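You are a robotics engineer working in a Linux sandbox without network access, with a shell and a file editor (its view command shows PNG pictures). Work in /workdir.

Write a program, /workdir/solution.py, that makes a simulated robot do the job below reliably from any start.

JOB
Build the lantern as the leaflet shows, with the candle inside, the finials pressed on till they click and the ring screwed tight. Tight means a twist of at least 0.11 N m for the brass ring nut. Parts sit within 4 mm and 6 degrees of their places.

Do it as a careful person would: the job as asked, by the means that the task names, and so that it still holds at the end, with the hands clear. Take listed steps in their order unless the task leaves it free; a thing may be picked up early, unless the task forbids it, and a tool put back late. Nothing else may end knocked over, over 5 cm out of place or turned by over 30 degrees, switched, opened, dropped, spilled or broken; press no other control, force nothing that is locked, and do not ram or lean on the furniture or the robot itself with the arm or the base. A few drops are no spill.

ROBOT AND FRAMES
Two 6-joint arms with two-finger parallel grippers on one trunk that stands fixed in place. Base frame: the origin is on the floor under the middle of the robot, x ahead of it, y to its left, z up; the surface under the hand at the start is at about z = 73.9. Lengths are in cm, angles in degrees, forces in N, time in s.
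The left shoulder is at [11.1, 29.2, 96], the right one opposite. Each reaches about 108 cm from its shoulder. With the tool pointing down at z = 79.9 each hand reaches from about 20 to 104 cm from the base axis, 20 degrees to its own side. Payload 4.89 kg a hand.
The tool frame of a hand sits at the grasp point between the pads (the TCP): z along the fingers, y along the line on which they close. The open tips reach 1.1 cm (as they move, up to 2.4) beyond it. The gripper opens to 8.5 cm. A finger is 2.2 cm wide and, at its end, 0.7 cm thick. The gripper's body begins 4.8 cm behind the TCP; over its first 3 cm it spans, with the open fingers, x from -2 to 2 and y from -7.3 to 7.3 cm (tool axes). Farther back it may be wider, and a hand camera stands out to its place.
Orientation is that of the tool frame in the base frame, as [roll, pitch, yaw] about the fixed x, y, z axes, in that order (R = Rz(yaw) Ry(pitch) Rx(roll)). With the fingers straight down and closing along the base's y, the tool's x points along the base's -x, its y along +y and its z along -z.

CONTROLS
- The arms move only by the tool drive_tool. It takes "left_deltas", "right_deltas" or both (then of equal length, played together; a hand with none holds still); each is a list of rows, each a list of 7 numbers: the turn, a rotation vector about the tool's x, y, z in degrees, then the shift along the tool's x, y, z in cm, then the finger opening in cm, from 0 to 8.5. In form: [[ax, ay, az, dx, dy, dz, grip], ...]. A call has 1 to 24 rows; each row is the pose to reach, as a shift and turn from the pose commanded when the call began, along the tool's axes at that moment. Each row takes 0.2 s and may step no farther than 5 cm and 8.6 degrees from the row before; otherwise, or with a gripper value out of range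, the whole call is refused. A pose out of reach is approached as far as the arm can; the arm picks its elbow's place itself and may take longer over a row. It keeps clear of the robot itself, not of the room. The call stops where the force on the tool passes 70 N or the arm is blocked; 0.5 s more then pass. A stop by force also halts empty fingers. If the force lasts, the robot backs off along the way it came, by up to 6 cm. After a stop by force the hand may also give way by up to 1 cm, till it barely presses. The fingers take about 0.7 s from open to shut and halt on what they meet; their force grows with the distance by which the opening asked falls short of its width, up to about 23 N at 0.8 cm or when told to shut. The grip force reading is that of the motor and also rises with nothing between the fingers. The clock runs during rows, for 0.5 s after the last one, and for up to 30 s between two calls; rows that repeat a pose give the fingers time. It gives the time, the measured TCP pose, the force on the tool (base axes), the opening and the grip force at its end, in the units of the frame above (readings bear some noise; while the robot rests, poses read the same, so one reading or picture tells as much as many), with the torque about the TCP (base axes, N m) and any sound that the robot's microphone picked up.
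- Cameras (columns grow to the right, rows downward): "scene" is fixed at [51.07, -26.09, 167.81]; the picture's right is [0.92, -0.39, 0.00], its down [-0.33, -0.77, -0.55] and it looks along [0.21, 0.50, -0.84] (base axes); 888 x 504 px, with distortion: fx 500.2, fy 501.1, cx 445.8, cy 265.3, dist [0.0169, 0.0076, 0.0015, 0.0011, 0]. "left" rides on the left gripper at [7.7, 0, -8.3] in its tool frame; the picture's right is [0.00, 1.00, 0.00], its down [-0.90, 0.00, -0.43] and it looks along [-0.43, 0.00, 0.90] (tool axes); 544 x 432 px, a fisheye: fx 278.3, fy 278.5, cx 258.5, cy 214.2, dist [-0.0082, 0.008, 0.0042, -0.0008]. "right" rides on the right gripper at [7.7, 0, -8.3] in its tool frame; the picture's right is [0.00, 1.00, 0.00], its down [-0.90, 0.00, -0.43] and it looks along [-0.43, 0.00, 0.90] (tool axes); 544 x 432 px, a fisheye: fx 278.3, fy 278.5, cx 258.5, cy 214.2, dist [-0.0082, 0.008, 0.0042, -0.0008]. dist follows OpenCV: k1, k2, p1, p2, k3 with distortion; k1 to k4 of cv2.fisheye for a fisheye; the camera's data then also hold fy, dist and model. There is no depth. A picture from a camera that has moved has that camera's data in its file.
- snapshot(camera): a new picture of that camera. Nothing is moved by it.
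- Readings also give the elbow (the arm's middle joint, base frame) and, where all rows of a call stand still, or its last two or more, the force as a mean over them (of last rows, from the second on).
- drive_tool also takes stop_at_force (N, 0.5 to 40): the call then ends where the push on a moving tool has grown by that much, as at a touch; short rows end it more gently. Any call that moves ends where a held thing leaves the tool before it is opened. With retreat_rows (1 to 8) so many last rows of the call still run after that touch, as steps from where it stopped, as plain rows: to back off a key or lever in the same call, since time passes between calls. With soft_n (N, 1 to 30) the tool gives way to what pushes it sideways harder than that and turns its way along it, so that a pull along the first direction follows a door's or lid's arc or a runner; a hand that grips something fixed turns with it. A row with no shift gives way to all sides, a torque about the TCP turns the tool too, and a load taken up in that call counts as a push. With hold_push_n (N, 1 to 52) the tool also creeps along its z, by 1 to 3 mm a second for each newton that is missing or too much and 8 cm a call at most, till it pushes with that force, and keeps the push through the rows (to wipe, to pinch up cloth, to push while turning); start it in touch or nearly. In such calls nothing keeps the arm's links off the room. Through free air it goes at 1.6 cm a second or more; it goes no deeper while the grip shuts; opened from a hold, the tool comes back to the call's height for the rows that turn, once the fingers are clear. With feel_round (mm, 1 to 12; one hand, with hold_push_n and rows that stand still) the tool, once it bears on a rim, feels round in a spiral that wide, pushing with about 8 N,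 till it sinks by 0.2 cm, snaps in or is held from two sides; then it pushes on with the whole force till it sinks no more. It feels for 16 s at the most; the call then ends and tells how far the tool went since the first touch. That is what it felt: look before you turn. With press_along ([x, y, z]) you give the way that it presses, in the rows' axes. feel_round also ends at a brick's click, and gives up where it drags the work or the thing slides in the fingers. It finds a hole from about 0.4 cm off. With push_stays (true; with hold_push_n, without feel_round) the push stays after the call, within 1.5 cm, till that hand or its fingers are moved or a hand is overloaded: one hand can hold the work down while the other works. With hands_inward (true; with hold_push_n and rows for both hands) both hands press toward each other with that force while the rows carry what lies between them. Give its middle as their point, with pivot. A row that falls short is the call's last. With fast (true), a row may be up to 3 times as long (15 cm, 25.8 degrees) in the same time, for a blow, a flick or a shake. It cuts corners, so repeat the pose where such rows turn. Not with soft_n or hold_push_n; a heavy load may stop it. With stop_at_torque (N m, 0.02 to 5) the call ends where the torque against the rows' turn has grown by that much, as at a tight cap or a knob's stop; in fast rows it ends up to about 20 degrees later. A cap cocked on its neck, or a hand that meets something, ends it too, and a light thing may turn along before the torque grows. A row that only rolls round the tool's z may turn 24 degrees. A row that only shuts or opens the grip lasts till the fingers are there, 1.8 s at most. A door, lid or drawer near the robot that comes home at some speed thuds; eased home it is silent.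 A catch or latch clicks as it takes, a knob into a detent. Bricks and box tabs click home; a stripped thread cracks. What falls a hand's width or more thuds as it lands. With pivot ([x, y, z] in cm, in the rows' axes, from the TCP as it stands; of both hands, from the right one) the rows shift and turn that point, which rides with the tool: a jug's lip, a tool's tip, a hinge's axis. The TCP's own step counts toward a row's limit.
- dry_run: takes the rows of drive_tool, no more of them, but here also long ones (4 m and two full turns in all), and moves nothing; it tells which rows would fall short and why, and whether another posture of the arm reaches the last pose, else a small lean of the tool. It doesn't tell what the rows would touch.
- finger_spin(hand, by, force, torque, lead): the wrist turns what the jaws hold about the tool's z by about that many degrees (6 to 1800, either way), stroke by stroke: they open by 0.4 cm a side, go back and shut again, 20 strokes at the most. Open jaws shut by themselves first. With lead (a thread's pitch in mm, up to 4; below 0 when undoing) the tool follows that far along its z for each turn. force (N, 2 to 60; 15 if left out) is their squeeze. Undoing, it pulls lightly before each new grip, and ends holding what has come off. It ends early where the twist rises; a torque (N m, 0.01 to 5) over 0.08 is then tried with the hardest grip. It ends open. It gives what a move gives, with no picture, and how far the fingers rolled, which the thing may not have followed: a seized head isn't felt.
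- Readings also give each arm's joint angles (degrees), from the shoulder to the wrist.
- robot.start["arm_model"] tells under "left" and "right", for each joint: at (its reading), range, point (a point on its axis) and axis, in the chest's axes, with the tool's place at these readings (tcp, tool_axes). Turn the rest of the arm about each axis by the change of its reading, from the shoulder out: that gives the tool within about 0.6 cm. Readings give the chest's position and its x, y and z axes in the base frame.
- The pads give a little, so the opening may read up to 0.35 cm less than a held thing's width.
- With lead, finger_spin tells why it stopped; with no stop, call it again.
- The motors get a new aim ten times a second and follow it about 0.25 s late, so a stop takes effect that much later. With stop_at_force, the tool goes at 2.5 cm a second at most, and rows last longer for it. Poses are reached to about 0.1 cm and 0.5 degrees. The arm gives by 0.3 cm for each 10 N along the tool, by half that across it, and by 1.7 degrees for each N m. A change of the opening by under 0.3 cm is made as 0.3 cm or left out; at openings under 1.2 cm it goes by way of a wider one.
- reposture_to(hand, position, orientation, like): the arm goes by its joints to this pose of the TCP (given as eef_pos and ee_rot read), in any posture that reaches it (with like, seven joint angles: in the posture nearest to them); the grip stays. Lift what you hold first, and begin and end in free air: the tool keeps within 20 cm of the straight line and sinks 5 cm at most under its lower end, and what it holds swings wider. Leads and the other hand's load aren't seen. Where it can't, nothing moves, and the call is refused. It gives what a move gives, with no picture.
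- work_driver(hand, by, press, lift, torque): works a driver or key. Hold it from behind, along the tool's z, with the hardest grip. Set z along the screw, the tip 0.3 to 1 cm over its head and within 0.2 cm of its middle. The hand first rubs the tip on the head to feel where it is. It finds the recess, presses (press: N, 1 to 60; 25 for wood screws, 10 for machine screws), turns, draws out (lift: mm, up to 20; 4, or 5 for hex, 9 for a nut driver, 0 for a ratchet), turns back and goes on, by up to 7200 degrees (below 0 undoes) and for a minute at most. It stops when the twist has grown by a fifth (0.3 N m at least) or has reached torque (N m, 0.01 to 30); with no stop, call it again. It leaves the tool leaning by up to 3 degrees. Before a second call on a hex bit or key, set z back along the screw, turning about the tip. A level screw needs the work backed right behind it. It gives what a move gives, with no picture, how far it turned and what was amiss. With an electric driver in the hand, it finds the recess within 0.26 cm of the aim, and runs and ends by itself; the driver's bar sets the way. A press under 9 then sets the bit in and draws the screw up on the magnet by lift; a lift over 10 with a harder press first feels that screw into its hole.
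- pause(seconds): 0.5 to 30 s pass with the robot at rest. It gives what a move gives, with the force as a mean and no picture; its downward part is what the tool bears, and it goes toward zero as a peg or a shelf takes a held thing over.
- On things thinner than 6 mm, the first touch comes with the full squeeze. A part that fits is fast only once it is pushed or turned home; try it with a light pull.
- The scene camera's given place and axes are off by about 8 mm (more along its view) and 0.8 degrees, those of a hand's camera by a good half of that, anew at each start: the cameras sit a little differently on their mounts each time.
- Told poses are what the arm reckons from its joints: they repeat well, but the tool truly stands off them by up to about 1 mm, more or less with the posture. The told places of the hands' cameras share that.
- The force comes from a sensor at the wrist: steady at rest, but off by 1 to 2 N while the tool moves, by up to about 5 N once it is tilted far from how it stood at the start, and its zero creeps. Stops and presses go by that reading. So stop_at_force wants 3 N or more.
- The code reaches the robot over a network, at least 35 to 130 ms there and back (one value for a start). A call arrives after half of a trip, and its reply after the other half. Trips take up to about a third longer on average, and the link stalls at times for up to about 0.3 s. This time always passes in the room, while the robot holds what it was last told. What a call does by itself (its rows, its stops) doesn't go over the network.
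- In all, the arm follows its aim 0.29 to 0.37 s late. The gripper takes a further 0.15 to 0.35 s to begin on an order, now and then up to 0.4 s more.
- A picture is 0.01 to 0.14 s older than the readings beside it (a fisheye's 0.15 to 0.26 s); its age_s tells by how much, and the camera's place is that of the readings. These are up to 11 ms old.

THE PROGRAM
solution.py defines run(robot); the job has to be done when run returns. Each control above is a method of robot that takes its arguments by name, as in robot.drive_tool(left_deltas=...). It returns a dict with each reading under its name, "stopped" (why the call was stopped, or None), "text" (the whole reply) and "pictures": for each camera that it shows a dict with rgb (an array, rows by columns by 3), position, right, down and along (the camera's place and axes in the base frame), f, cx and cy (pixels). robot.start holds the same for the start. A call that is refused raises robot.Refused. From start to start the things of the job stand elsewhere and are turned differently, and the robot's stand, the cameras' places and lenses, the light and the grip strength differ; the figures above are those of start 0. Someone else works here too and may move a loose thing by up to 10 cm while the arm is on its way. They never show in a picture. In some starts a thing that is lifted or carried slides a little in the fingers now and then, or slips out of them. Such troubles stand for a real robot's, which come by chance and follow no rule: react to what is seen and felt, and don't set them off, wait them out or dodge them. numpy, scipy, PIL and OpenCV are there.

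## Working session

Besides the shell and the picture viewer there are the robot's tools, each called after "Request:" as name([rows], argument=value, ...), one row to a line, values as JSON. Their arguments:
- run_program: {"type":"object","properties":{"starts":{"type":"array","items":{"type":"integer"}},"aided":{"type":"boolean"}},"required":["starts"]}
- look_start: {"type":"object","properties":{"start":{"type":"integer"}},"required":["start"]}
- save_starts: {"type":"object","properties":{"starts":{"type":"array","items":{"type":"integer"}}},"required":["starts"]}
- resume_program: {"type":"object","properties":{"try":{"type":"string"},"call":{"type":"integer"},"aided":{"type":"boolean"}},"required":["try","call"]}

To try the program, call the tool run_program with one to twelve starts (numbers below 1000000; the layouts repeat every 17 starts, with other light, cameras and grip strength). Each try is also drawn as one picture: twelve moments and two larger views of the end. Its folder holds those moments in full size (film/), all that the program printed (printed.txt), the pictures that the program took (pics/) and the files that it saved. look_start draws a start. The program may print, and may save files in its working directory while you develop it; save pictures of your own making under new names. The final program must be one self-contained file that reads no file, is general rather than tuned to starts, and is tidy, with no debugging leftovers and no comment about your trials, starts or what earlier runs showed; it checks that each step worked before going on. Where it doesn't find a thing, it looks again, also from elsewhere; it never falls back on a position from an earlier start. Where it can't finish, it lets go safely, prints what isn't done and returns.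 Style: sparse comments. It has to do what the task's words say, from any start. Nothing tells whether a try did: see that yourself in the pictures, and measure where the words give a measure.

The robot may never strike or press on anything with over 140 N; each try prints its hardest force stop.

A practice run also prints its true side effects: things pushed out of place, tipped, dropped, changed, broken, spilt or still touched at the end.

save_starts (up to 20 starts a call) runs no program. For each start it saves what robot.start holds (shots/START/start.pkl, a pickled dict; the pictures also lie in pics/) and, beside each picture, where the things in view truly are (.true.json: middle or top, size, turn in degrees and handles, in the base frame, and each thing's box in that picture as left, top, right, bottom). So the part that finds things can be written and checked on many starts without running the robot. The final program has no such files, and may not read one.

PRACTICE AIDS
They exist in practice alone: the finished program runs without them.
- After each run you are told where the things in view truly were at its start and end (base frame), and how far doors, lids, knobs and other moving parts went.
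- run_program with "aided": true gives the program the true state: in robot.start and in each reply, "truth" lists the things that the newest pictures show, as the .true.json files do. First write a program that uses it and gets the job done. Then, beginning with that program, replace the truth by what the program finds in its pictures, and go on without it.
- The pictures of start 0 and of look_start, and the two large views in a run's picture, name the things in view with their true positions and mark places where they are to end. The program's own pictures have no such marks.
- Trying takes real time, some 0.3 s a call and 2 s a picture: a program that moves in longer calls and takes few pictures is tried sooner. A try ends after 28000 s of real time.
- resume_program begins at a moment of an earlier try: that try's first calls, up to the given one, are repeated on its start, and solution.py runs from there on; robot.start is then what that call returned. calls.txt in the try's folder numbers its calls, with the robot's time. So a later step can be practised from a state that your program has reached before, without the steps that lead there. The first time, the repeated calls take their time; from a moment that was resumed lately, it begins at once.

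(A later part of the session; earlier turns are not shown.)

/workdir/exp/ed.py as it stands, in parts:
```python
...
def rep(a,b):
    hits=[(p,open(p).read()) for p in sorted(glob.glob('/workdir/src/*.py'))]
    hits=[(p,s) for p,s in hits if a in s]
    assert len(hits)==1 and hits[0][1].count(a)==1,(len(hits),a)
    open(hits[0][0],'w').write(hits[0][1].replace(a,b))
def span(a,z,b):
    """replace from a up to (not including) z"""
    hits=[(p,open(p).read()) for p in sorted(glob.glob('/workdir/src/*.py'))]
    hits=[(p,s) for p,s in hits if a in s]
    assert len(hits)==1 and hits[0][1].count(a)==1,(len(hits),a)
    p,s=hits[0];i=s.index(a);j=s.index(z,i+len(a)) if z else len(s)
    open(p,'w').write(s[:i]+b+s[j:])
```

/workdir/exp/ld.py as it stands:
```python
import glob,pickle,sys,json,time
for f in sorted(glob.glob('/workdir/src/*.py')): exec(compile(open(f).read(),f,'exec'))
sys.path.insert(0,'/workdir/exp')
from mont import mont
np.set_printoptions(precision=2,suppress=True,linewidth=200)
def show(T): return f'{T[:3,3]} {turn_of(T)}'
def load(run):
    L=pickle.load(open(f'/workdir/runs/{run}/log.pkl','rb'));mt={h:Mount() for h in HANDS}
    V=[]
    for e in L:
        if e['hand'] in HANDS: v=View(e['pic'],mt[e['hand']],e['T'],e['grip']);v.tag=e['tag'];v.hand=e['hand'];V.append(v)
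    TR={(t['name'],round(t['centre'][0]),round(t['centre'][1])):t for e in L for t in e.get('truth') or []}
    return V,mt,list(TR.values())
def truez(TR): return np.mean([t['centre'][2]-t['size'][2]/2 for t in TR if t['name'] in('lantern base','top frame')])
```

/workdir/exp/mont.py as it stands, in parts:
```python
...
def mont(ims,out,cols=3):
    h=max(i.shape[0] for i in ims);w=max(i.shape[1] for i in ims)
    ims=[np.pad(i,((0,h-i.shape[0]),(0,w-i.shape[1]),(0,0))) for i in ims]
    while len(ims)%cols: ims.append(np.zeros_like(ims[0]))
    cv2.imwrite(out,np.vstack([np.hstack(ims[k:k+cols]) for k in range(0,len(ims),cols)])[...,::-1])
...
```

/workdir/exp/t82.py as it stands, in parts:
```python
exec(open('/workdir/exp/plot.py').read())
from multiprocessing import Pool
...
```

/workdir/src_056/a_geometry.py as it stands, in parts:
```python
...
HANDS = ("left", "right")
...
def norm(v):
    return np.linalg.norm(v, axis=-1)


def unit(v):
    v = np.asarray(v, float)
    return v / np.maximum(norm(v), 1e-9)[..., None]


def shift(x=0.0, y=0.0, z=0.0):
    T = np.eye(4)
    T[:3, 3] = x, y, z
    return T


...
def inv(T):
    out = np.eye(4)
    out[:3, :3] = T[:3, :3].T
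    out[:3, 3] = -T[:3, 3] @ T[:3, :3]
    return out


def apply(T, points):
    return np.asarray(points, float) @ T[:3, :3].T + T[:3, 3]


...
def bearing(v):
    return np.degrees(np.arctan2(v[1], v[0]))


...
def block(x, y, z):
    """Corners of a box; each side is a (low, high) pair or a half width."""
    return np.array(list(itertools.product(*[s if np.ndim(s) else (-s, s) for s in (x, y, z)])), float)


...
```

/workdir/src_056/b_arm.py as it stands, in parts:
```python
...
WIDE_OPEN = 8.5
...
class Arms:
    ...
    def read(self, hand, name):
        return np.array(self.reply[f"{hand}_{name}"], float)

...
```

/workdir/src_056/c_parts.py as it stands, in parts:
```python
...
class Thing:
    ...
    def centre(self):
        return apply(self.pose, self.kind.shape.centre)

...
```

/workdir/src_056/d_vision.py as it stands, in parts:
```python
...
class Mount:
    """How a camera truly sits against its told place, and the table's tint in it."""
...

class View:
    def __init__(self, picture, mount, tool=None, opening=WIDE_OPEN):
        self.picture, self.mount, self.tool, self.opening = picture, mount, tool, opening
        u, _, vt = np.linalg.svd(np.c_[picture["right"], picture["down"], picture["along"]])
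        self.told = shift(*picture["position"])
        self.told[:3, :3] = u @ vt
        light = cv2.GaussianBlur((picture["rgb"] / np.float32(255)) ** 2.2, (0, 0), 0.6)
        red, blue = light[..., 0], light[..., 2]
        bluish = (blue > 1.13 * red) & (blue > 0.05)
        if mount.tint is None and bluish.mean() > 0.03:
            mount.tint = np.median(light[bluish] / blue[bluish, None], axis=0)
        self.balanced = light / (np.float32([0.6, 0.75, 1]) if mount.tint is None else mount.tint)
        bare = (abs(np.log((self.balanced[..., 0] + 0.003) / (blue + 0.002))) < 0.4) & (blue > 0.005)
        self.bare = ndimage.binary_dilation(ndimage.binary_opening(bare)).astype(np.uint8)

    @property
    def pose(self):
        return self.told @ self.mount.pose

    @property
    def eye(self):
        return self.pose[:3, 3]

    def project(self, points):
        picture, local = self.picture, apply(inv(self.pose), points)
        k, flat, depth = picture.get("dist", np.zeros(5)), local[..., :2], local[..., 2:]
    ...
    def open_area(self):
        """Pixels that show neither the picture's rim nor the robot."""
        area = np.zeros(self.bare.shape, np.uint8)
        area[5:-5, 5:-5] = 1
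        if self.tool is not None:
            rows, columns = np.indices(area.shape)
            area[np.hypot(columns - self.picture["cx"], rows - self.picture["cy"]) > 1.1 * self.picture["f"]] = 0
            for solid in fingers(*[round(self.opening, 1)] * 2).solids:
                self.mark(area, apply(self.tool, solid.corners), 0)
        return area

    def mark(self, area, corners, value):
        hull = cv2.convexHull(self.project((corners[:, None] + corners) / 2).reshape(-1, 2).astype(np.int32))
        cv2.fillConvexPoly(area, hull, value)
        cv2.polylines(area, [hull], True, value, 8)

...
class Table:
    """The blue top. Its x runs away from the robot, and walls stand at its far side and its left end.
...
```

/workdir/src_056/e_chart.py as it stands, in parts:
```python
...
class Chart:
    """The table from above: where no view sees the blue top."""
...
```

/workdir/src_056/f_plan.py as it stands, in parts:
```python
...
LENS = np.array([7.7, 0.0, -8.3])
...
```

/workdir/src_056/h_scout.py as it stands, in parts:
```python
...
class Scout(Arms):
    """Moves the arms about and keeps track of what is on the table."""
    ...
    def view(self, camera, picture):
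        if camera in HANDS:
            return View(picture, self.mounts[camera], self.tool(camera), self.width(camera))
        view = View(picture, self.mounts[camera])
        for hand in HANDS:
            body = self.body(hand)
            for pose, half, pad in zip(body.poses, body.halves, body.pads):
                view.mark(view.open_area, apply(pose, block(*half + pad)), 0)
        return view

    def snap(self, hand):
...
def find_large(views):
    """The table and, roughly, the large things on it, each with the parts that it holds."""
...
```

```bash
cd /workdir && cat exp/dev.py; ls runs/057_start279/film
```

```text
import pickle, time, traceback, sys
LOG=[];TRUTH={}
np.set_printoptions(precision=2,suppress=True,linewidth=200)
def _sh(T): return f'{T[:3,3]}{turn_of(T).round(1)}'
def _wrap(cls,name,after=None,before=None):
    old=getattr(cls,name)
    def new(s,*a,**k):
        c=before(s,*a,**k) if before else None
        r=old(s,*a,**k)
        if after: after(s,r,c,*a,**k)
        return r
    setattr(cls,name,new)
def _state(s): return dict(things=[(t.kind.name,t.pose.copy(),t in s.bench.built) for t in s.bench.things],table=(s.bench.table.pose.copy(),s.bench.table.half),mt={h:(m.pose.copy(),m.tint) for h,m in s.mounts.items()},load={h:(s.bench.things.index(m.part),m.grip) for h,m in s.load.items() if m.part in s.bench.things})
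class _Robot:
    def __init__(s,r): s.r=r;s.n=0;s.start=r.start;s.Refused=r.Refused;s.truth=None
    def __getattr__(s,k):
        def f(**kw):
            r=getattr(s.r,k)(**kw);s.n+=1
            if k=='snapshot':
                s.truth=r.get('truth')
                for t in s.truth or []: TRUTH[t['name'],round(t['centre'][0]/2),round(t['centre'][1]/2)]=t
            return r
        return f
def _snap(s,v,c,hand):
    tag=sys._getframe(2).f_code.co_name;p=dict(v.picture);p['rgb']=cv2.imencode('.png',p['rgb'])[1]
    LOG.append(dict(tag=tag,hand=hand,pic=p,T=v.tool,grip=v.opening,truth=s.robot.truth,call=s.robot.n,**_state(s)))
    if tag!='look': print(f'  #{len(LOG)-1}',end='')
_wrap(Scout,'snap',_snap)
def _drive(s,r,c,hand,poses,rest=0,**k):
    if k and (r or k.get('stop_at_force') not in(4,6)) or s.reply.get('heard'): print(f"   c{s.robot.n} {','.join(x[5:12]+str(v) for x,v in k.items())} {'STOP' if r else ''} d{s.tool(hand)[:3,3]-poses[-1][:3,3]} z{s.tool(hand)[2,3]:.2f} F{s.read(hand,'wrist_force').round(0)} M{s.read(hand,'torque')[2]} w{s.width(hand)} {s.reply.get('heard','')}")
_wrap(Arms,'drive',_drive)
_wrap(Builder,'pick',lambda s,r,c,m:r or print('  replan'),lambda s,m:print(f"\nMOVE t{s.reply['time_s']} c{s.robot.n} {m.part.kind.name} {m.hand} cost {m.cost:.1f} lean {angle((m.part.pose@m.grip)[:3,2],-UP):.0f}/{angle((m.goal@m.grip)[:3,2],-UP):.0f} {m.part.centre.round()}->{m.goal[:3,3].round()} {'' if m.seats else 'relay'}"))
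_fit=fit;MER=[];FITS=[]
def fit(*a,**k): r=_fit(*a,**k);MER.append(np.round(r,2));FITS.append(a[1]);return r
_wrap(Builder,'check_place',lambda s,r,c,v,p:print('  place',p.centre-c[0],gap(p.pose,c[1])[1].round(1),MER[-1]),lambda s,v,p:(p.centre,p.pose))
_wrap(Builder,'check_grip',lambda s,r,c,v,h:print('  grip',_sh(shift(z=-1.8)@inv(s.load[h].grip)@c@shift(z=1.8)),MER[-1],round(s.hang or 0,2) or ''),lambda s,v,h:s.load[h].grip)
_wrap(Builder,'check_seat',lambda s,r,c,v,g:print('  lantern',g.pose[:3,3]-c[0][:3,3],gap(g.pose,c[0])[1].round(1),max(MER[c[1]]),MER[-1].min()),lambda s,v,g:(g.pose,len(MER)))
def _aid(s,r,c):
    for p in s.bench.all(POST):
        x=[t for t in TRUTH.values() if t['name']=='grooved post' and norm(t['centre']-p.centre)<2]
        if x: p.pose=p.pose@QUARTERS[round(wrap(x[0]['yaw']-bearing(p.pose[:3,0]))/90)%4]
_seated=seated
def seated(v,p,o):
    r=_seated(v,p,o);q=FITS[-1][0].pose;print('  seated',r,MER[-1],q[:3,3]-p.pose[:3,3],gap(q,p.pose)[1].round(1));return r
_wrap(Scout,'search',lambda s,r,c,*a,**k:print('SEARCHED',s.reply['time_s'],len(LOG),'missing',[k.name for k in s.bench.missing()]))
_wrap(Bench,'rehearse',lambda s,r,c,site:print('site',site[:2,3].round(),round(r)))
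_wrap(Spot,'rate',lambda s,r,c,t,*a:r>.5 and len(s.views)>1 and t.kind not in(POST,PANEL) and print('  rate',t.kind.name,t.centre.round(1),t.pose[:3,2],round(r,2)))
_wrap(Spot,'identify',lambda s,r,c,*a:r[0]>.55 and len(LOG)>22 and r[1].kind is not FINIAL and print('  ident',r[1].kind.name,r[1].centre.round(1),r[1].pose[2,2].round(1),round(r[0],2)))
_run=run
def run(robot):
    if 'truth' in robot.start: pass
    try: _run(_Robot(robot))
    except Exception: traceback.print_exc(file=sys.stdout)
    print('END cpu',round(time.process_time()))
    pickle.dump(LOG,open('log.pkl','wb'));print(' '*3000)
_wrap(Builder,'feel_grip',lambda s,r,c,v,h,g:print('  felt',s.tool(h)[:3,:3]@(inv(s.load[h].grip)@c)[:3,3]),lambda s,v,h,g:s.load[h].grip)
_wrap(Builder,'build',lambda s,r,c:print('FINISHED',r[:1],s.reply['time_s']))
_wrap(Traces,'best',lambda s,r,c,p:print('  fallen',r[1].kind.name,r[1].centre.round(1),r[1].pose[:3,2],round(r[0],2),len(LOG)))
00_0s.png
01_132s.png
02_304s.png
03_819s.png
04_1452s.png
05_1995s.png
06_3032s.png
07_3926s.png
08_4862s.png
09_5992s.png
10_7009s.png
11_8426s.png
```

```bash
cd /workdir && cat > exp/t90.py <<'E'
exec(open('/workdir/exp/plot.py').read())
run=sys.argv[1];a,b=int(sys.argv[2]),int(sys.argv[3]);sc=float(sys.argv[4]);cols=int(sys.argv[5])
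fs=sorted([f for f in glob.glob(f'runs/{run}/pics/*.png') if a<=int(f.split('/')[-1].split('_')[0])<=b and 'left' in f],key=lambda f:int(f.split('/')[-1].split('_')[0]))
ims=[]
for f in fs:
    im=cv2.resize(cv2.imread(f)[...,::-1],None,fx=sc,fy=sc,interpolation=cv2.INTER_AREA);cv2.putText(im,f.split('/')[-1][:-4],(4,14),0,.5,(255,255,0));ims.append(im)
mont(ims,'v/a.png',cols)
E
python exp/t90.py 057_start279 15 76 0.6 5
```

```text
(no output)
```

View /workdir/v/a.png

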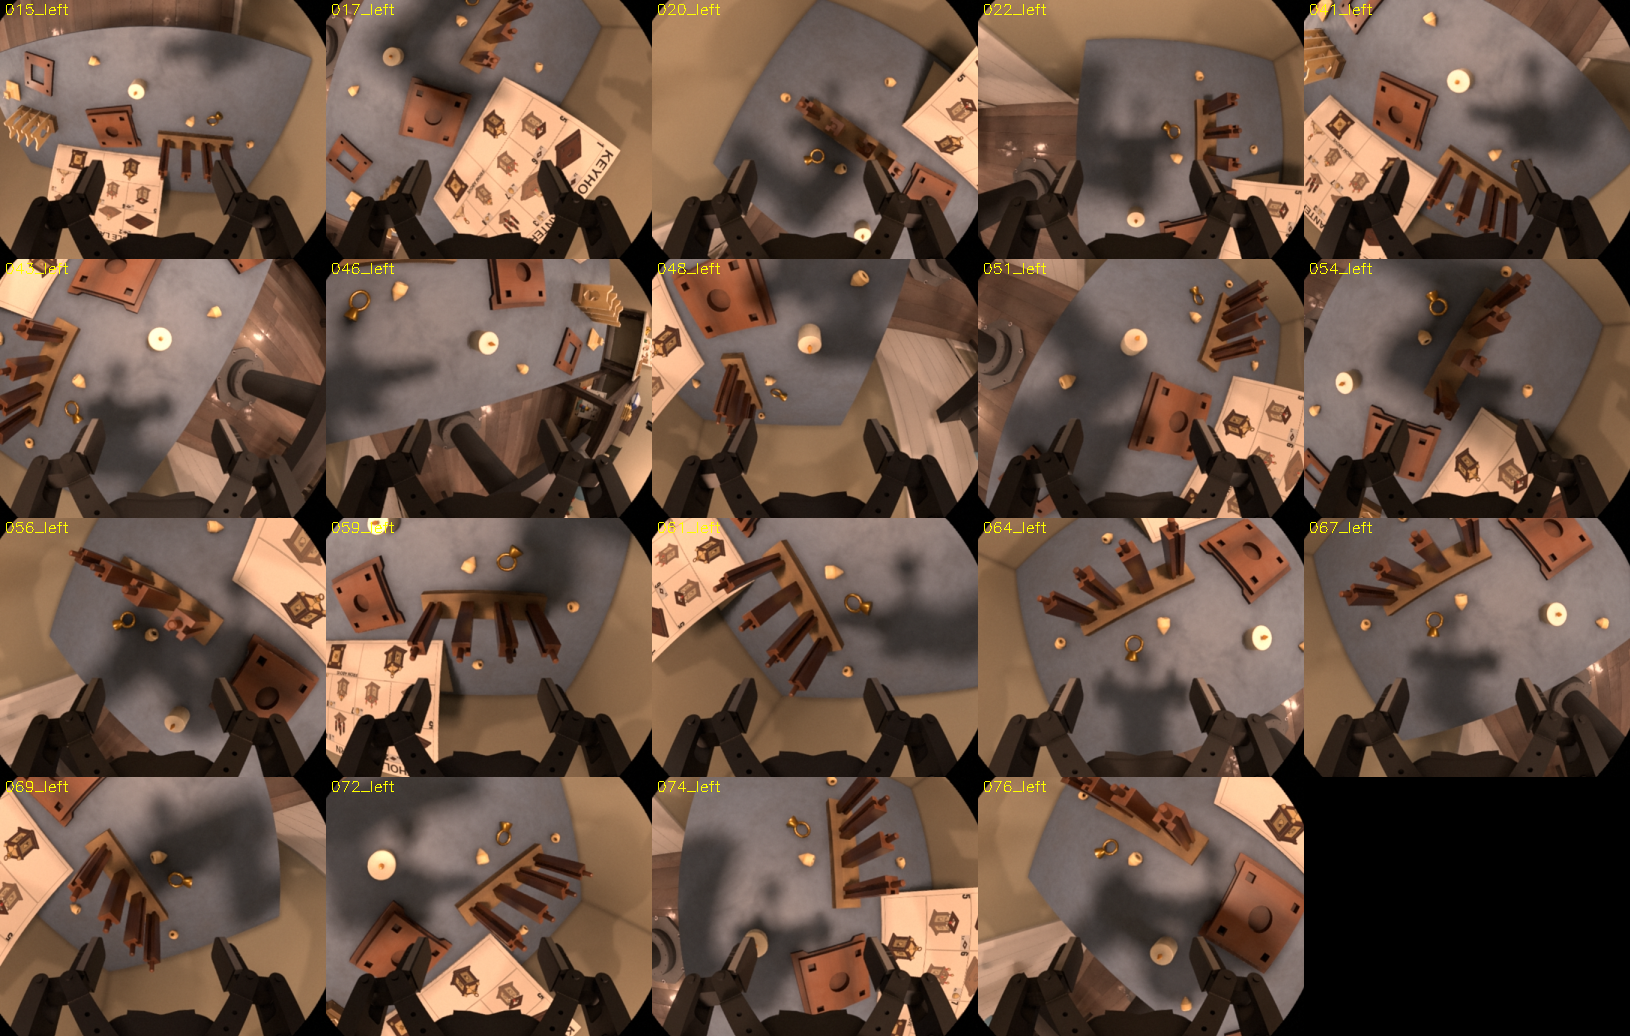

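```bash
cd /workdir && cat > exp/t91.py <<'E'
exec(open('/workdir/exp/plot.py').read())
CAM=shift(*LENS);CAM[:3,:3]=np.c_[[0,1,0],unit([-.9,0,-.43]),unit([-.43,0,.9])]
def picviews(run,a,b,mt=None):
    mt=mt if mt is not None else collections.defaultdict(Mount);V=[]
    for f in sorted(glob.glob(f'/workdir/runs/{run}/pics/*.png'),key=lambda f:int(f.split('/')[-1].split('_')[0])):
        n,h=f.split('/')[-1][:-4].split('_');n=int(n)
        if (a<=n<=b or n==0) and h in HANDS:
            p=json.load(open(f[:-3]+'json'));p['rgb']=cv2.imread(f)[...,::-1].copy()
            v=View(p,mt[h]);v.tool=v.told@inv(CAM);v.n,v.hand=n,h
            if n: V.append(v)
    return V,mt
if __name__=='__main__' and sys.argv[0].endswith('t91.py'):
    V,mt=picviews('057_start279',1,48)
    print({h:m.tint for h,m in mt.items()})
    ims=[]
    for W in(V[:8],V):
        t,g=find_large(W);print(t.half,[(x[0].kind.name,x[0].centre.round(1),round(bearing(x[0].pose[:3,0]))) for x in g])
        c=Chart(W,t);ims.append(cv2.resize(np.dstack([c.covered*255]*3).astype(np.uint8)[::-1,::-1],(408,324)))
    for v in V[:8]+V[12:14]:
        im=v.picture['rgb'].copy();im[v.bare==0]=im[v.bare==0]//2+np.uint8([120,0,0]);ims.append(cv2.resize(im,(408,324)))
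    mont(ims,'v/a.png',4)
E
python exp/t91.py
```

```text
{'left': None, 'right': array([0.66, 0.83, 1.  ], dtype=float32)}
[30.63 54.67] [('leaflet', array([109.1,   4.7,  87. ]), -2), ('base', array([87.8, 11.7, 75.2]), 10), ('post rack', array([72.5, 58.6, 74.9]), 88), ('panel rack', array([ 85.5, -20.5,  75.3]), 163), ('top frame', array([ 68.8, -12.3,  74.5]), 67)]
[30.37 54.85] [('leaflet', array([71.1, 40.3, 87. ]), -1), ('base', array([88. , 10.7, 75.2]), 8), ('post rack', array([108.3,  12.7,  74.9]), 86), ('panel rack', array([ 85.6, -20.5,  75.3]), 164), ('top frame', array([ 69. , -12.7,  74.5]), 68)]
```

View /workdir/v/a.png

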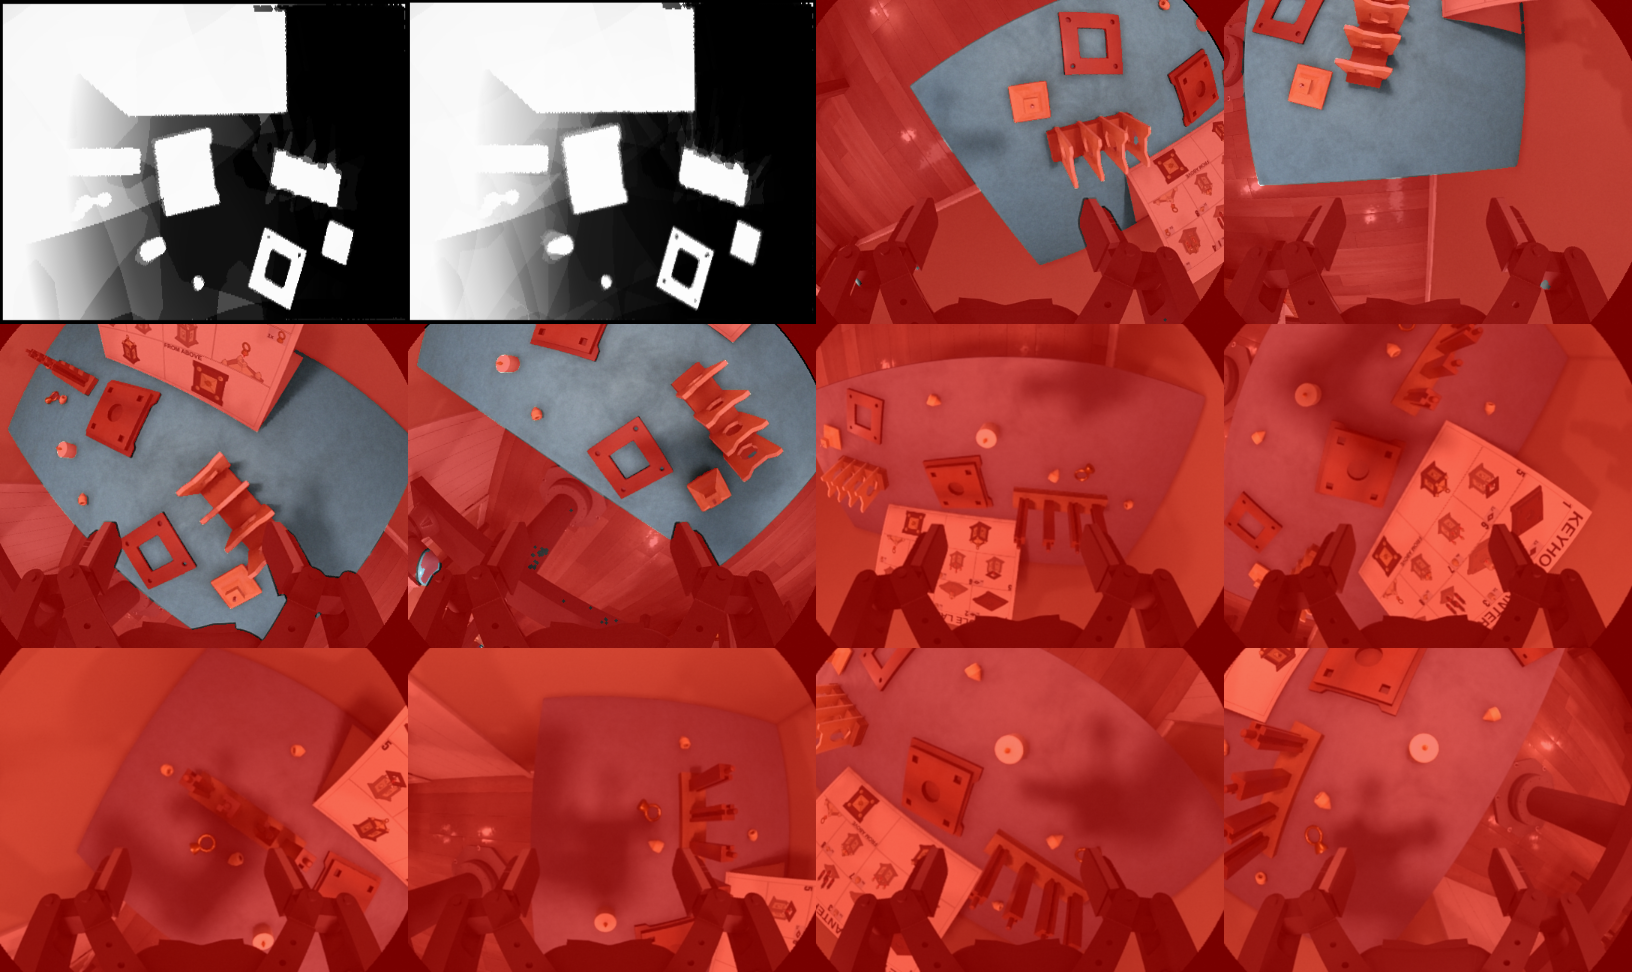

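```bash
cd /workdir && ls shots | wc -l && ls shots | sort -n | tr '\n' ' ' && ls runs | sed 's/.*start//' | sort -nu | wc -l && nproc && cat > exp/t92.py <<'E'
exec(open('/workdir/exp/t91.py').read())
import os
S={}
for d in sorted(glob.glob('runs/*_start*')):
    if os.path.exists(d+'/pics/000_scene.png'):
        s=d.split('start')[-1]
        if s.isdigit(): S.setdefault(int(s),d+'/pics')
for d in glob.glob('shots/*'): S[int(d.split('/')[-1])]=d+'/pics'
print(len(S),os.listdir(S[1]))
P={}
for s,d in S.items():
    P[s]={}
    for h in('scene',)+HANDS:
        f=sorted(glob.glob(f'{d}/*{h}.png'))[0];p=json.load(open(f[:-3]+'json'));p['rgb']=cv2.imread(f)[...,::-1].copy();P[s][h]=p
pickle.dump(S,open('exp/startdirs.pkl','wb'))
for h in('scene',)+HANDS:
    T=[]
    for s in P:
        m=Mount();View(P[s][h],m);T.append(m.tint if m.tint is not None else [np.nan]*3)
    T=np.array(T);print(h,np.isnan(T[:,0]).sum(),np.nanpercentile(T[:,0],[0,2,10,50,90,98,100]),np.nanpercentile(T[:,1],[0,2,10,50,90,98,100]))
E
python exp/t92.py
```

```text
77
0 1 2 3 4 5 6 7 8 9 10 11 12 13 14 15 16 43 45 51 52 53 54 55 56 57 58 59 60 61 62 63 64 65 66 67 68 69 70 71 72 73 74 75 76 77 78 79 80 81 82 83 84 85 86 87 88 206 1004 1005 1011 1017 1021 1022 1028 1034 1038 1039 1045 1051 1055 1056 1072 1073 1090 1107 1124 136
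2
191 ['000_scene.png', '000_left.json', '000_left.png', '000_scene.json', '000_scene.true.json', '000_right.true.json', '000_right.png', '000_left.true.json', '000_right.json']
scene 0 [0.44 0.46 0.48 0.56 0.64 0.72 0.74] [0.67 0.69 0.72 0.77 0.82 0.86 0.99]
left 1 [0.44 0.46 0.51 0.57 0.66 0.72 0.84] [0.67 0.7  0.72 0.78 0.84 0.87 0.9 ]
right 0 [0.4  0.45 0.49 0.56 0.65 0.74 0.86] [0.68 0.7  0.72 0.78 0.83 0.87 0.93]
```

```bash
cd /workdir && cat > exp/t93.py <<'E'
exec(open('/workdir/exp/t91.py').read())
S=pickle.load(open('exp/startdirs.pkl','rb'))
def lin(f): return cv2.GaussianBlur((cv2.imread(f)[...,::-1]/np.float32(255))**2.2,(0,0),.6)
def old(light):
    red,blue=light[...,0],light[...,2];b=(blue>1.13*red)&(blue>.05)
    return (np.median(light[b]/blue[b,None],axis=0),np.median(blue[b]),b.mean()) if b.mean()>.03 else (np.full(3,np.nan),np.nan,0)
R=[]
for s,d in S.items():
    for h in('scene',)+HANDS:
        f=sorted(glob.glob(f'{d}/*{h}.png'))[0];t,l,a=old(lin(f));R.append((s,h,f,t,l,a))
for h in('scene',)+HANDS:
    print(h,'level',np.nanpercentile([r[4] for r in R if r[1]==h],[0,2,10,50,90,100]).round(3).tolist(),'area',np.percentile([r[5] for r in R if r[1]==h],[0,1,2,10,50,90,100]))
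pick=sorted(R,key=lambda r:-np.nan_to_num(r[3][0],nan=2))[:5]+sorted(R,key=lambda r:np.nan_to_num(r[3][0],nan=2))[:3]+sorted(R,key=lambda r:-np.nan_to_num(r[3][1]))[:2]+sorted(R,key=lambda r:r[5])[1:7]+sorted(R,key=lambda r:np.nan_to_num(r[4],nan=2))[:4]
ims=[]
for s,h,f,t,l,a in pick:
    im=cv2.resize(cv2.imread(f)[...,::-1],(300,220),interpolation=cv2.INTER_AREA);cv2.putText(im,f'{s}{h[0]} {t[:2]} L{l:.2f} A{a:.2f}',(2,14),0,.45,(255,255,0));ims.append(im)
mont(ims,'v/a.png',5)
E
python exp/t93.py
```

```text
scene level [0.103, 0.153, 0.193, 0.232, 0.28, 0.373] area [0.13 0.13 0.14 0.17 0.25 0.37 0.5 ]
left level [0.097, 0.155, 0.181, 0.231, 0.299, 0.398] area [0.   0.14 0.14 0.16 0.22 0.29 0.36]
right level [0.125, 0.197, 0.228, 0.303, 0.399, 0.543] area [0.05 0.16 0.18 0.21 0.26 0.35 0.44]
```

View /workdir/v/a.png

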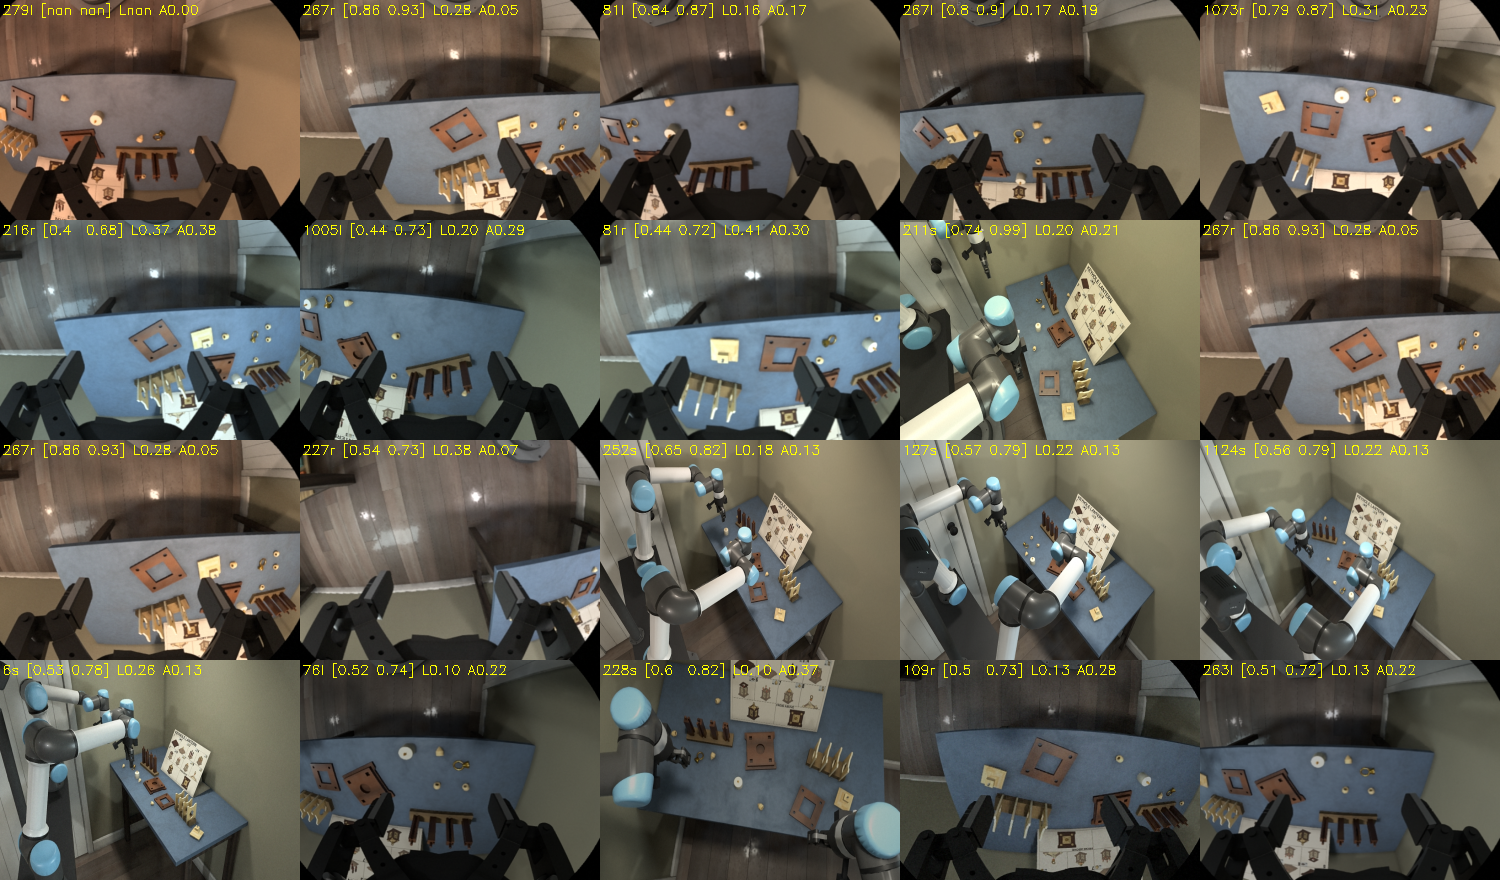

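```bash
cd /workdir && cat > exp/t94.py <<'E'
exec(open('/workdir/exp/t91.py').read())
import os
def lin(f): return cv2.GaussianBlur((cv2.imread(f)[...,::-1]/np.float32(255))**2.2,(0,0),.6)
def old(light):
    red,blue=light[...,0],light[...,2];b=(blue>1.13*red)&(blue>.05)
    return np.median(light[b]/blue[b,None],axis=0) if b.mean()>.03 else np.full(3,np.nan)
def new(light,p=8,k=1.35):
    lit=light[light[...,2]>.04];c=lit/lit[:,2:]
    return np.median(c[c[:,0]<k*np.percentile(c[:,0],p)],axis=0)
S={}
for d in sorted(glob.glob('runs/*_start*')):
    s=d.split('start')[-1]
    if s.isdigit() and os.path.exists(d+'/pics/000_scene.png') and len(os.listdir(d+'/pics'))>60 and int(d[5:8])>20: S[int(s)]=d+'/pics'
print(len(S));R=[]
for s,d in S.items():
    for h in HANDS:
        fs=sorted(glob.glob(f'{d}/*{h}.png'),key=lambda f:int(f.split('/')[-1].split('_')[0]))[:6];L=[lin(f) for f in fs]
        if len(L)==6: R.append((s,h,np.log([old(L[0])]+[new(l) for l in L])))
A=np.array([r[2] for r in R])
for k in range(1,7):
    D=A[:,k]-A[:,0];print(k,np.nanpercentile(D[:,0],[0,5,50,95,100]).round(3).tolist(),np.nanpercentile(D[:,1],[0,5,50,95,100]).round(3).tolist())
for r in R:
    if r[0] in(279,267,227,216): print(r[0],r[1],np.exp(r[2][:,0]),np.exp(r[2][:,1]))
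l=lin(S[227]+'/000_right.png');print('floor',new(l[:,:300]),new(l))
E
python exp/t94.py
```

```text
130
1 [-0.099, -0.01, -0.003, -0.0, 0.087] [-0.038, -0.004, -0.001, -0.0, 0.037]
2 [-0.088, -0.024, 0.001, 0.025, 0.098] [-0.039, -0.011, -0.001, 0.011, 0.04]
3 [-0.093, -0.042, -0.009, 0.026, 0.078] [-0.044, -0.023, -0.006, 0.013, 0.027]
4 [-0.105, -0.028, 0.009, 0.043, 0.077] [-0.044, -0.016, 0.004, 0.02, 0.029]
5 [-0.09, -0.023, 0.01, 0.047, 0.092] [-0.041, -0.014, 0.004, 0.021, 0.037]
6 [-0.084, -0.035, 0.0, 0.049, 0.101] [-0.037, -0.016, -0.001, 0.022, 0.043]
216 left [0.54 0.54 0.54 0.54 0.56 0.55 0.53] [0.76 0.76 0.76 0.76 0.77 0.77 0.76]
216 right [0.4  0.36 0.36 0.36 0.36 0.36 0.36] [0.68 0.66 0.66 0.65 0.65 0.65 0.66]
227 left [0.51 0.51 0.51 0.51 0.51 0.5  0.52] [0.71 0.71 0.71 0.71 0.71 0.7  0.71]
227 right [0.54 0.54 0.56 0.55 0.54 0.55 0.55] [0.73 0.73 0.74 0.73 0.73 0.73 0.73]
267 left [0.8  0.8  0.8  0.8  0.83 0.82 0.83] [0.9  0.91 0.9  0.9  0.92 0.92 0.92]
267 right [0.86 0.94 0.95 0.93 0.93 0.94 0.95] [0.93 0.96 0.96 0.95 0.95 0.96 0.97]
279 left [ nan 1.44 1.44 1.46 1.5  1.48 1.46] [ nan 1.09 1.1  1.1  1.11 1.11 1.1 ]
279 right [0.66 0.66 0.66 0.65 0.66 0.67 0.66] [0.83 0.83 0.82 0.81 0.82 0.83 0.83]
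floor [1.51 1.23 1.  ] [0.54 0.73 1.  ]
```

```bash
cd /workdir && cp -r src src_057 && cat > /tmp/e.py <<'E'
exec(open('/workdir/exp/ed.py').read())
span('''class View:
''','''    @property
    def pose(self):
        return self.told''','''def table_tint(light):
    """The colour of the bluest large surface among these pixels, whatever the camera's cast."""
    lit = light[light[:, 2] > np.median(light[:, 2]) / 2]
    colours = lit / lit[:, 2:]
    return np.median(colours[colours[:, 0] <= 1.35 * np.percentile(colours[:, 0], 8)], axis=0)


class View:
    def __init__(self, picture, mount, tool=None, opening=WIDE_OPEN, links=()):
        self.picture, self.mount, self.tool, self.opening = picture, mount, tool, opening
        u, _, vt = np.linalg.svd(np.c_[picture["right"], picture["down"], picture["along"]])
        self.told = shift(*picture["position"])
        self.told[:3, :3] = u @ vt
        for corners in links:
            self.mark(self.open_area, corners, 0)
        light = cv2.GaussianBlur((picture["rgb"] / np.float32(255)) ** 2.2, (0, 0), 0.6)
        if mount.tint is None:
            mount.tint = table_tint(light[self.open_area > 0])
        self.balanced = light / mount.tint
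        red, blue = self.balanced[..., 0], self.balanced[..., 2]
        bare = (abs(np.log((red + 0.003) / (blue + 0.002))) < 0.4) & (blue > 0.005)
        self.bare = ndimage.binary_dilation(ndimage.binary_opening(bare)).astype(np.uint8)

''')
rep('area = np.zeros(self.bare.shape, np.uint8)','area = np.zeros(self.picture["rgb"].shape[:2], np.uint8)')
rep('''        view = View(picture, self.mounts[camera])
        for hand in HANDS:
            body = self.body(hand)
            for pose, half, pad in zip(body.poses, body.halves, body.pads):
                view.mark(view.open_area, apply(pose, block(*half + pad)), 0)
        return view
''','''        arms = self.body("left") + self.body("right")
        links = [apply(pose, block(*half + pad)) for pose, half, pad in zip(arms.poses, arms.halves, arms.pads)]
        return View(picture, self.mounts[camera], links=links)
''')
E
python /tmp/e.py; cat exp/ed.py; sed -n 1,45p src/d_vision.py
cat > exp/t95.py <<'E'
exec(open('/workdir/exp/t91.py').read())
class R: pass
rows=[]
for s in sorted(int(d.split('/')[-1]) for d in glob.glob('shots/*')):
    if s<int(sys.argv[1]): continue
    r=R();r.start=pickle.load(open(f'shots/{s}/start.pkl','rb'));sc=Scout.__new__(Scout);Arms.__init__(sc,r);sc.mounts=collections.defaultdict(Mount);sc.load={}
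    V={k:sc.view(k,p) for k,p in r.start['pictures'].items()}
    def corners(t): return apply(t.pose,block(*t.half,0))[::2,:2]
    ref=Table(V.values(),74);e=[]
    for ks in(['scene'],['scene','left'],['scene','right'],HANDS):
        e.append(norm(corners(Table([V[k] for k in ks],74))-corners(ref)).max())
    rows.append(e);print(s,ref.half.round(),np.round(e),np.array([V[k].mount.tint[0] for k in V]),end=' | ' if len(rows)%2 else '\n')
print(np.percentile(rows,[50,90,100],axis=0))
E
python exp/t95.py 0
```

```text
import glob
def rep(a,b):
    hits=[(p,open(p).read()) for p in sorted(glob.glob('/workdir/src/*.py'))]
    hits=[(p,s) for p,s in hits if a in s]
    assert len(hits)==1 and hits[0][1].count(a)==1,(len(hits),a)
    open(hits[0][0],'w').write(hits[0][1].replace(a,b))
def span(a,z,b):
    """replace from a up to (not including) z"""
    hits=[(p,open(p).read()) for p in sorted(glob.glob('/workdir/src/*.py'))]
    hits=[(p,s) for p,s in hits if a in s]
    assert len(hits)==1 and hits[0][1].count(a)==1,(len(hits),a)
    p,s=hits[0];i=s.index(a);j=s.index(z,i+len(a)) if z else len(s)
    open(p,'w').write(s[:i]+b+s[j:])


# ---------------------------------------------------------------- seeing

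TABLE_HEIGHT = 74.0  # a first guess; the survey measures it


class Mount:
    """How a camera truly sits against its told place, and the table's tint in it."""

    def __init__(self):
        self.pose, self.tint = np.eye(4), None


def table_tint(light):
    """The colour of the bluest large surface among these pixels, whatever the camera's cast."""
    lit = light[light[:, 2] > np.median(light[:, 2]) / 2]
    colours = lit / lit[:, 2:]
    return np.median(colours[colours[:, 0] <= 1.35 * np.percentile(colours[:, 0], 8)], axis=0)


class View:
    def __init__(self, picture, mount, tool=None, opening=WIDE_OPEN, links=()):
        self.picture, self.mount, self.tool, self.opening = picture, mount, tool, opening
        u, _, vt = np.linalg.svd(np.c_[picture["right"], picture["down"], picture["along"]])
        self.told = shift(*picture["position"])
        self.told[:3, :3] = u @ vt
        for corners in links:
            self.mark(self.open_area, corners, 0)
        light = cv2.GaussianBlur((picture["rgb"] / np.float32(255)) ** 2.2, (0, 0), 0.6)
        if mount.tint is None:
            mount.tint = table_tint(light[self.open_area > 0])
        self.balanced = light / mount.tint
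        red, blue = self.balanced[..., 0], self.balanced[..., 2]
        bare = (abs(np.log((red + 0.003) / (blue + 0.002))) < 0.4) & (blue > 0.005)
        self.bare = ndimage.binary_dilation(ndimage.binary_opening(bare)).astype(np.uint8)

    @property
    def pose(self):
        return self.told @ self.mount.pose

    @property
    def eye(self):
        return self.pose[:3, 3]

0 [32. 56.] [ 3.  1.  1. 27.] [0.56 0.55 0.53] | 1 [31. 55.] [1. 1. 1. 4.] [0.6  0.68 0.69]
2 [31. 56.] [ 2.  1.  0. 10.] [0.59 0.64 0.56] | 3 [30. 55.] [ 1.  0.  0. 16.] [0.48 0.44 0.6 ]
4 [30. 56.] [57.  0.  0. 24.] [0.55 0.71 0.61] | 
numpy/_core/fromnumeric.py:3860: RuntimeWarning: Mean of empty slice.
  return _methods._mean(a, axis=axis, dtype=dtype,
numpy/_core/_methods.py:144: RuntimeWarning: invalid value encountered in divide
  ret = ret.dtype.type(ret / rcount)
Traceback (most recent call last):
  File "/workdir/exp/t95.py", line 7, in <module>
    V={k:sc.view(k,p) for k,p in r.start['pictures'].items()}
         ~~~~~~~^^^^^
  File "/workdir/src/h_scout.py", line 28, in view
    return View(picture, self.mounts[camera], links=links)
  File "/workdir/src/d_vision.py", line 32, in __init__
    mount.tint = table_tint(light[self.open_area > 0])
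                 ~~~~~~~~~~^^^^^^^^^^^^^^^^^^^^^^^^^^^
  File "/workdir/src/d_vision.py", line 19, in table_tint
    return np.median(colours[colours[:, 0] <= 1.35 * np.percentile(colours[:, 0], 8)], axis=0)
                                                     ~~~~~~~~~~~~~^^^^^^^^^^^^^^^^^^
IndexError: index -1 is out of bounds for axis 0 with size 0
```

```bash
cd /workdir && cat > exp/t96.py <<'E'
exec(open('/workdir/exp/t91.py').read())
import os
S=pickle.load(open('exp/startdirs.pkl','rb'))
def lin(f): return cv2.GaussianBlur((cv2.imread(f)[...,::-1]/np.float32(255))**2.2,(0,0),.6)
def new(light):
    lit=light[light[...,2]>np.median(light[...,2])];c=lit/lit[:,2:]
    lo,hi=np.percentile(c[:,0],(10,95))
    t=np.median(c[c[:,0]<=1.35*lo],axis=0);return t[0],hi/t[0]
def old(light):
    red,blue=light[...,0],light[...,2];b=(blue>1.13*red)&(blue>.05)
    return np.median(red[b]/blue[b]) if b.mean()>.03 else np.nan
for h in('scene',)+HANDS:
    A=[]
    for s,d in S.items():
        l=lin(sorted(glob.glob(f'{d}/*{h}.png'))[0]);t,r=new(l)
        rest=l[~ndimage.binary_dilation((l[...,0]<1.5*t*l[...,2])&(l[...,2]>.02),iterations=2)]
        A.append((s,np.log(t/old(l)),r,new(rest)[1]))
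    A=np.array(A);p=[0,1,5,50,95,99,100]
    print(h,'vs old',np.nanpercentile(A[:,1],p),'\n  contrast',np.percentile(A[:,2],p),'\n  without table',np.percentile(A[:,3],p))
A=[]
for d in sorted(glob.glob('runs/05[567]_start*')):
    for h in HANDS:
        for f in sorted(glob.glob(f'{d}/pics/*{h}.png'),key=lambda f:int(f.split('/')[-1].split('_')[0]))[1:2]: A.append(new(lin(f))[1])
print('sweep',np.percentile(A,p))
E
python exp/t96.py
```

```text
scene vs old [-0.65 -0.6  -0.07 -0.01  0.    0.01  0.01] 
  contrast [2.46 2.59 2.69 3.01 3.22 5.59 5.99] 
  without table [1.09 1.12 1.26 1.55 1.82 2.99 3.11]
left vs old [-0.12 -0.02 -0.01 -0.    0.    0.    0.01] 
  contrast [2.53 2.57 2.63 2.73 2.84 2.91 2.99] 
  without table [1.07 1.07 1.09 1.24 1.59 1.78 1.89]
right vs old [-0.1  -0.02 -0.01 -0.    0.    0.01  0.09] 
  contrast [2.73 2.79 2.82 3.   3.46 3.64 4.32] 
  without table [1.14 1.3  1.41 1.82 2.27 2.45 3.21]
sweep [2.44 2.44 2.71 2.9  3.51 3.58 3.65]
```

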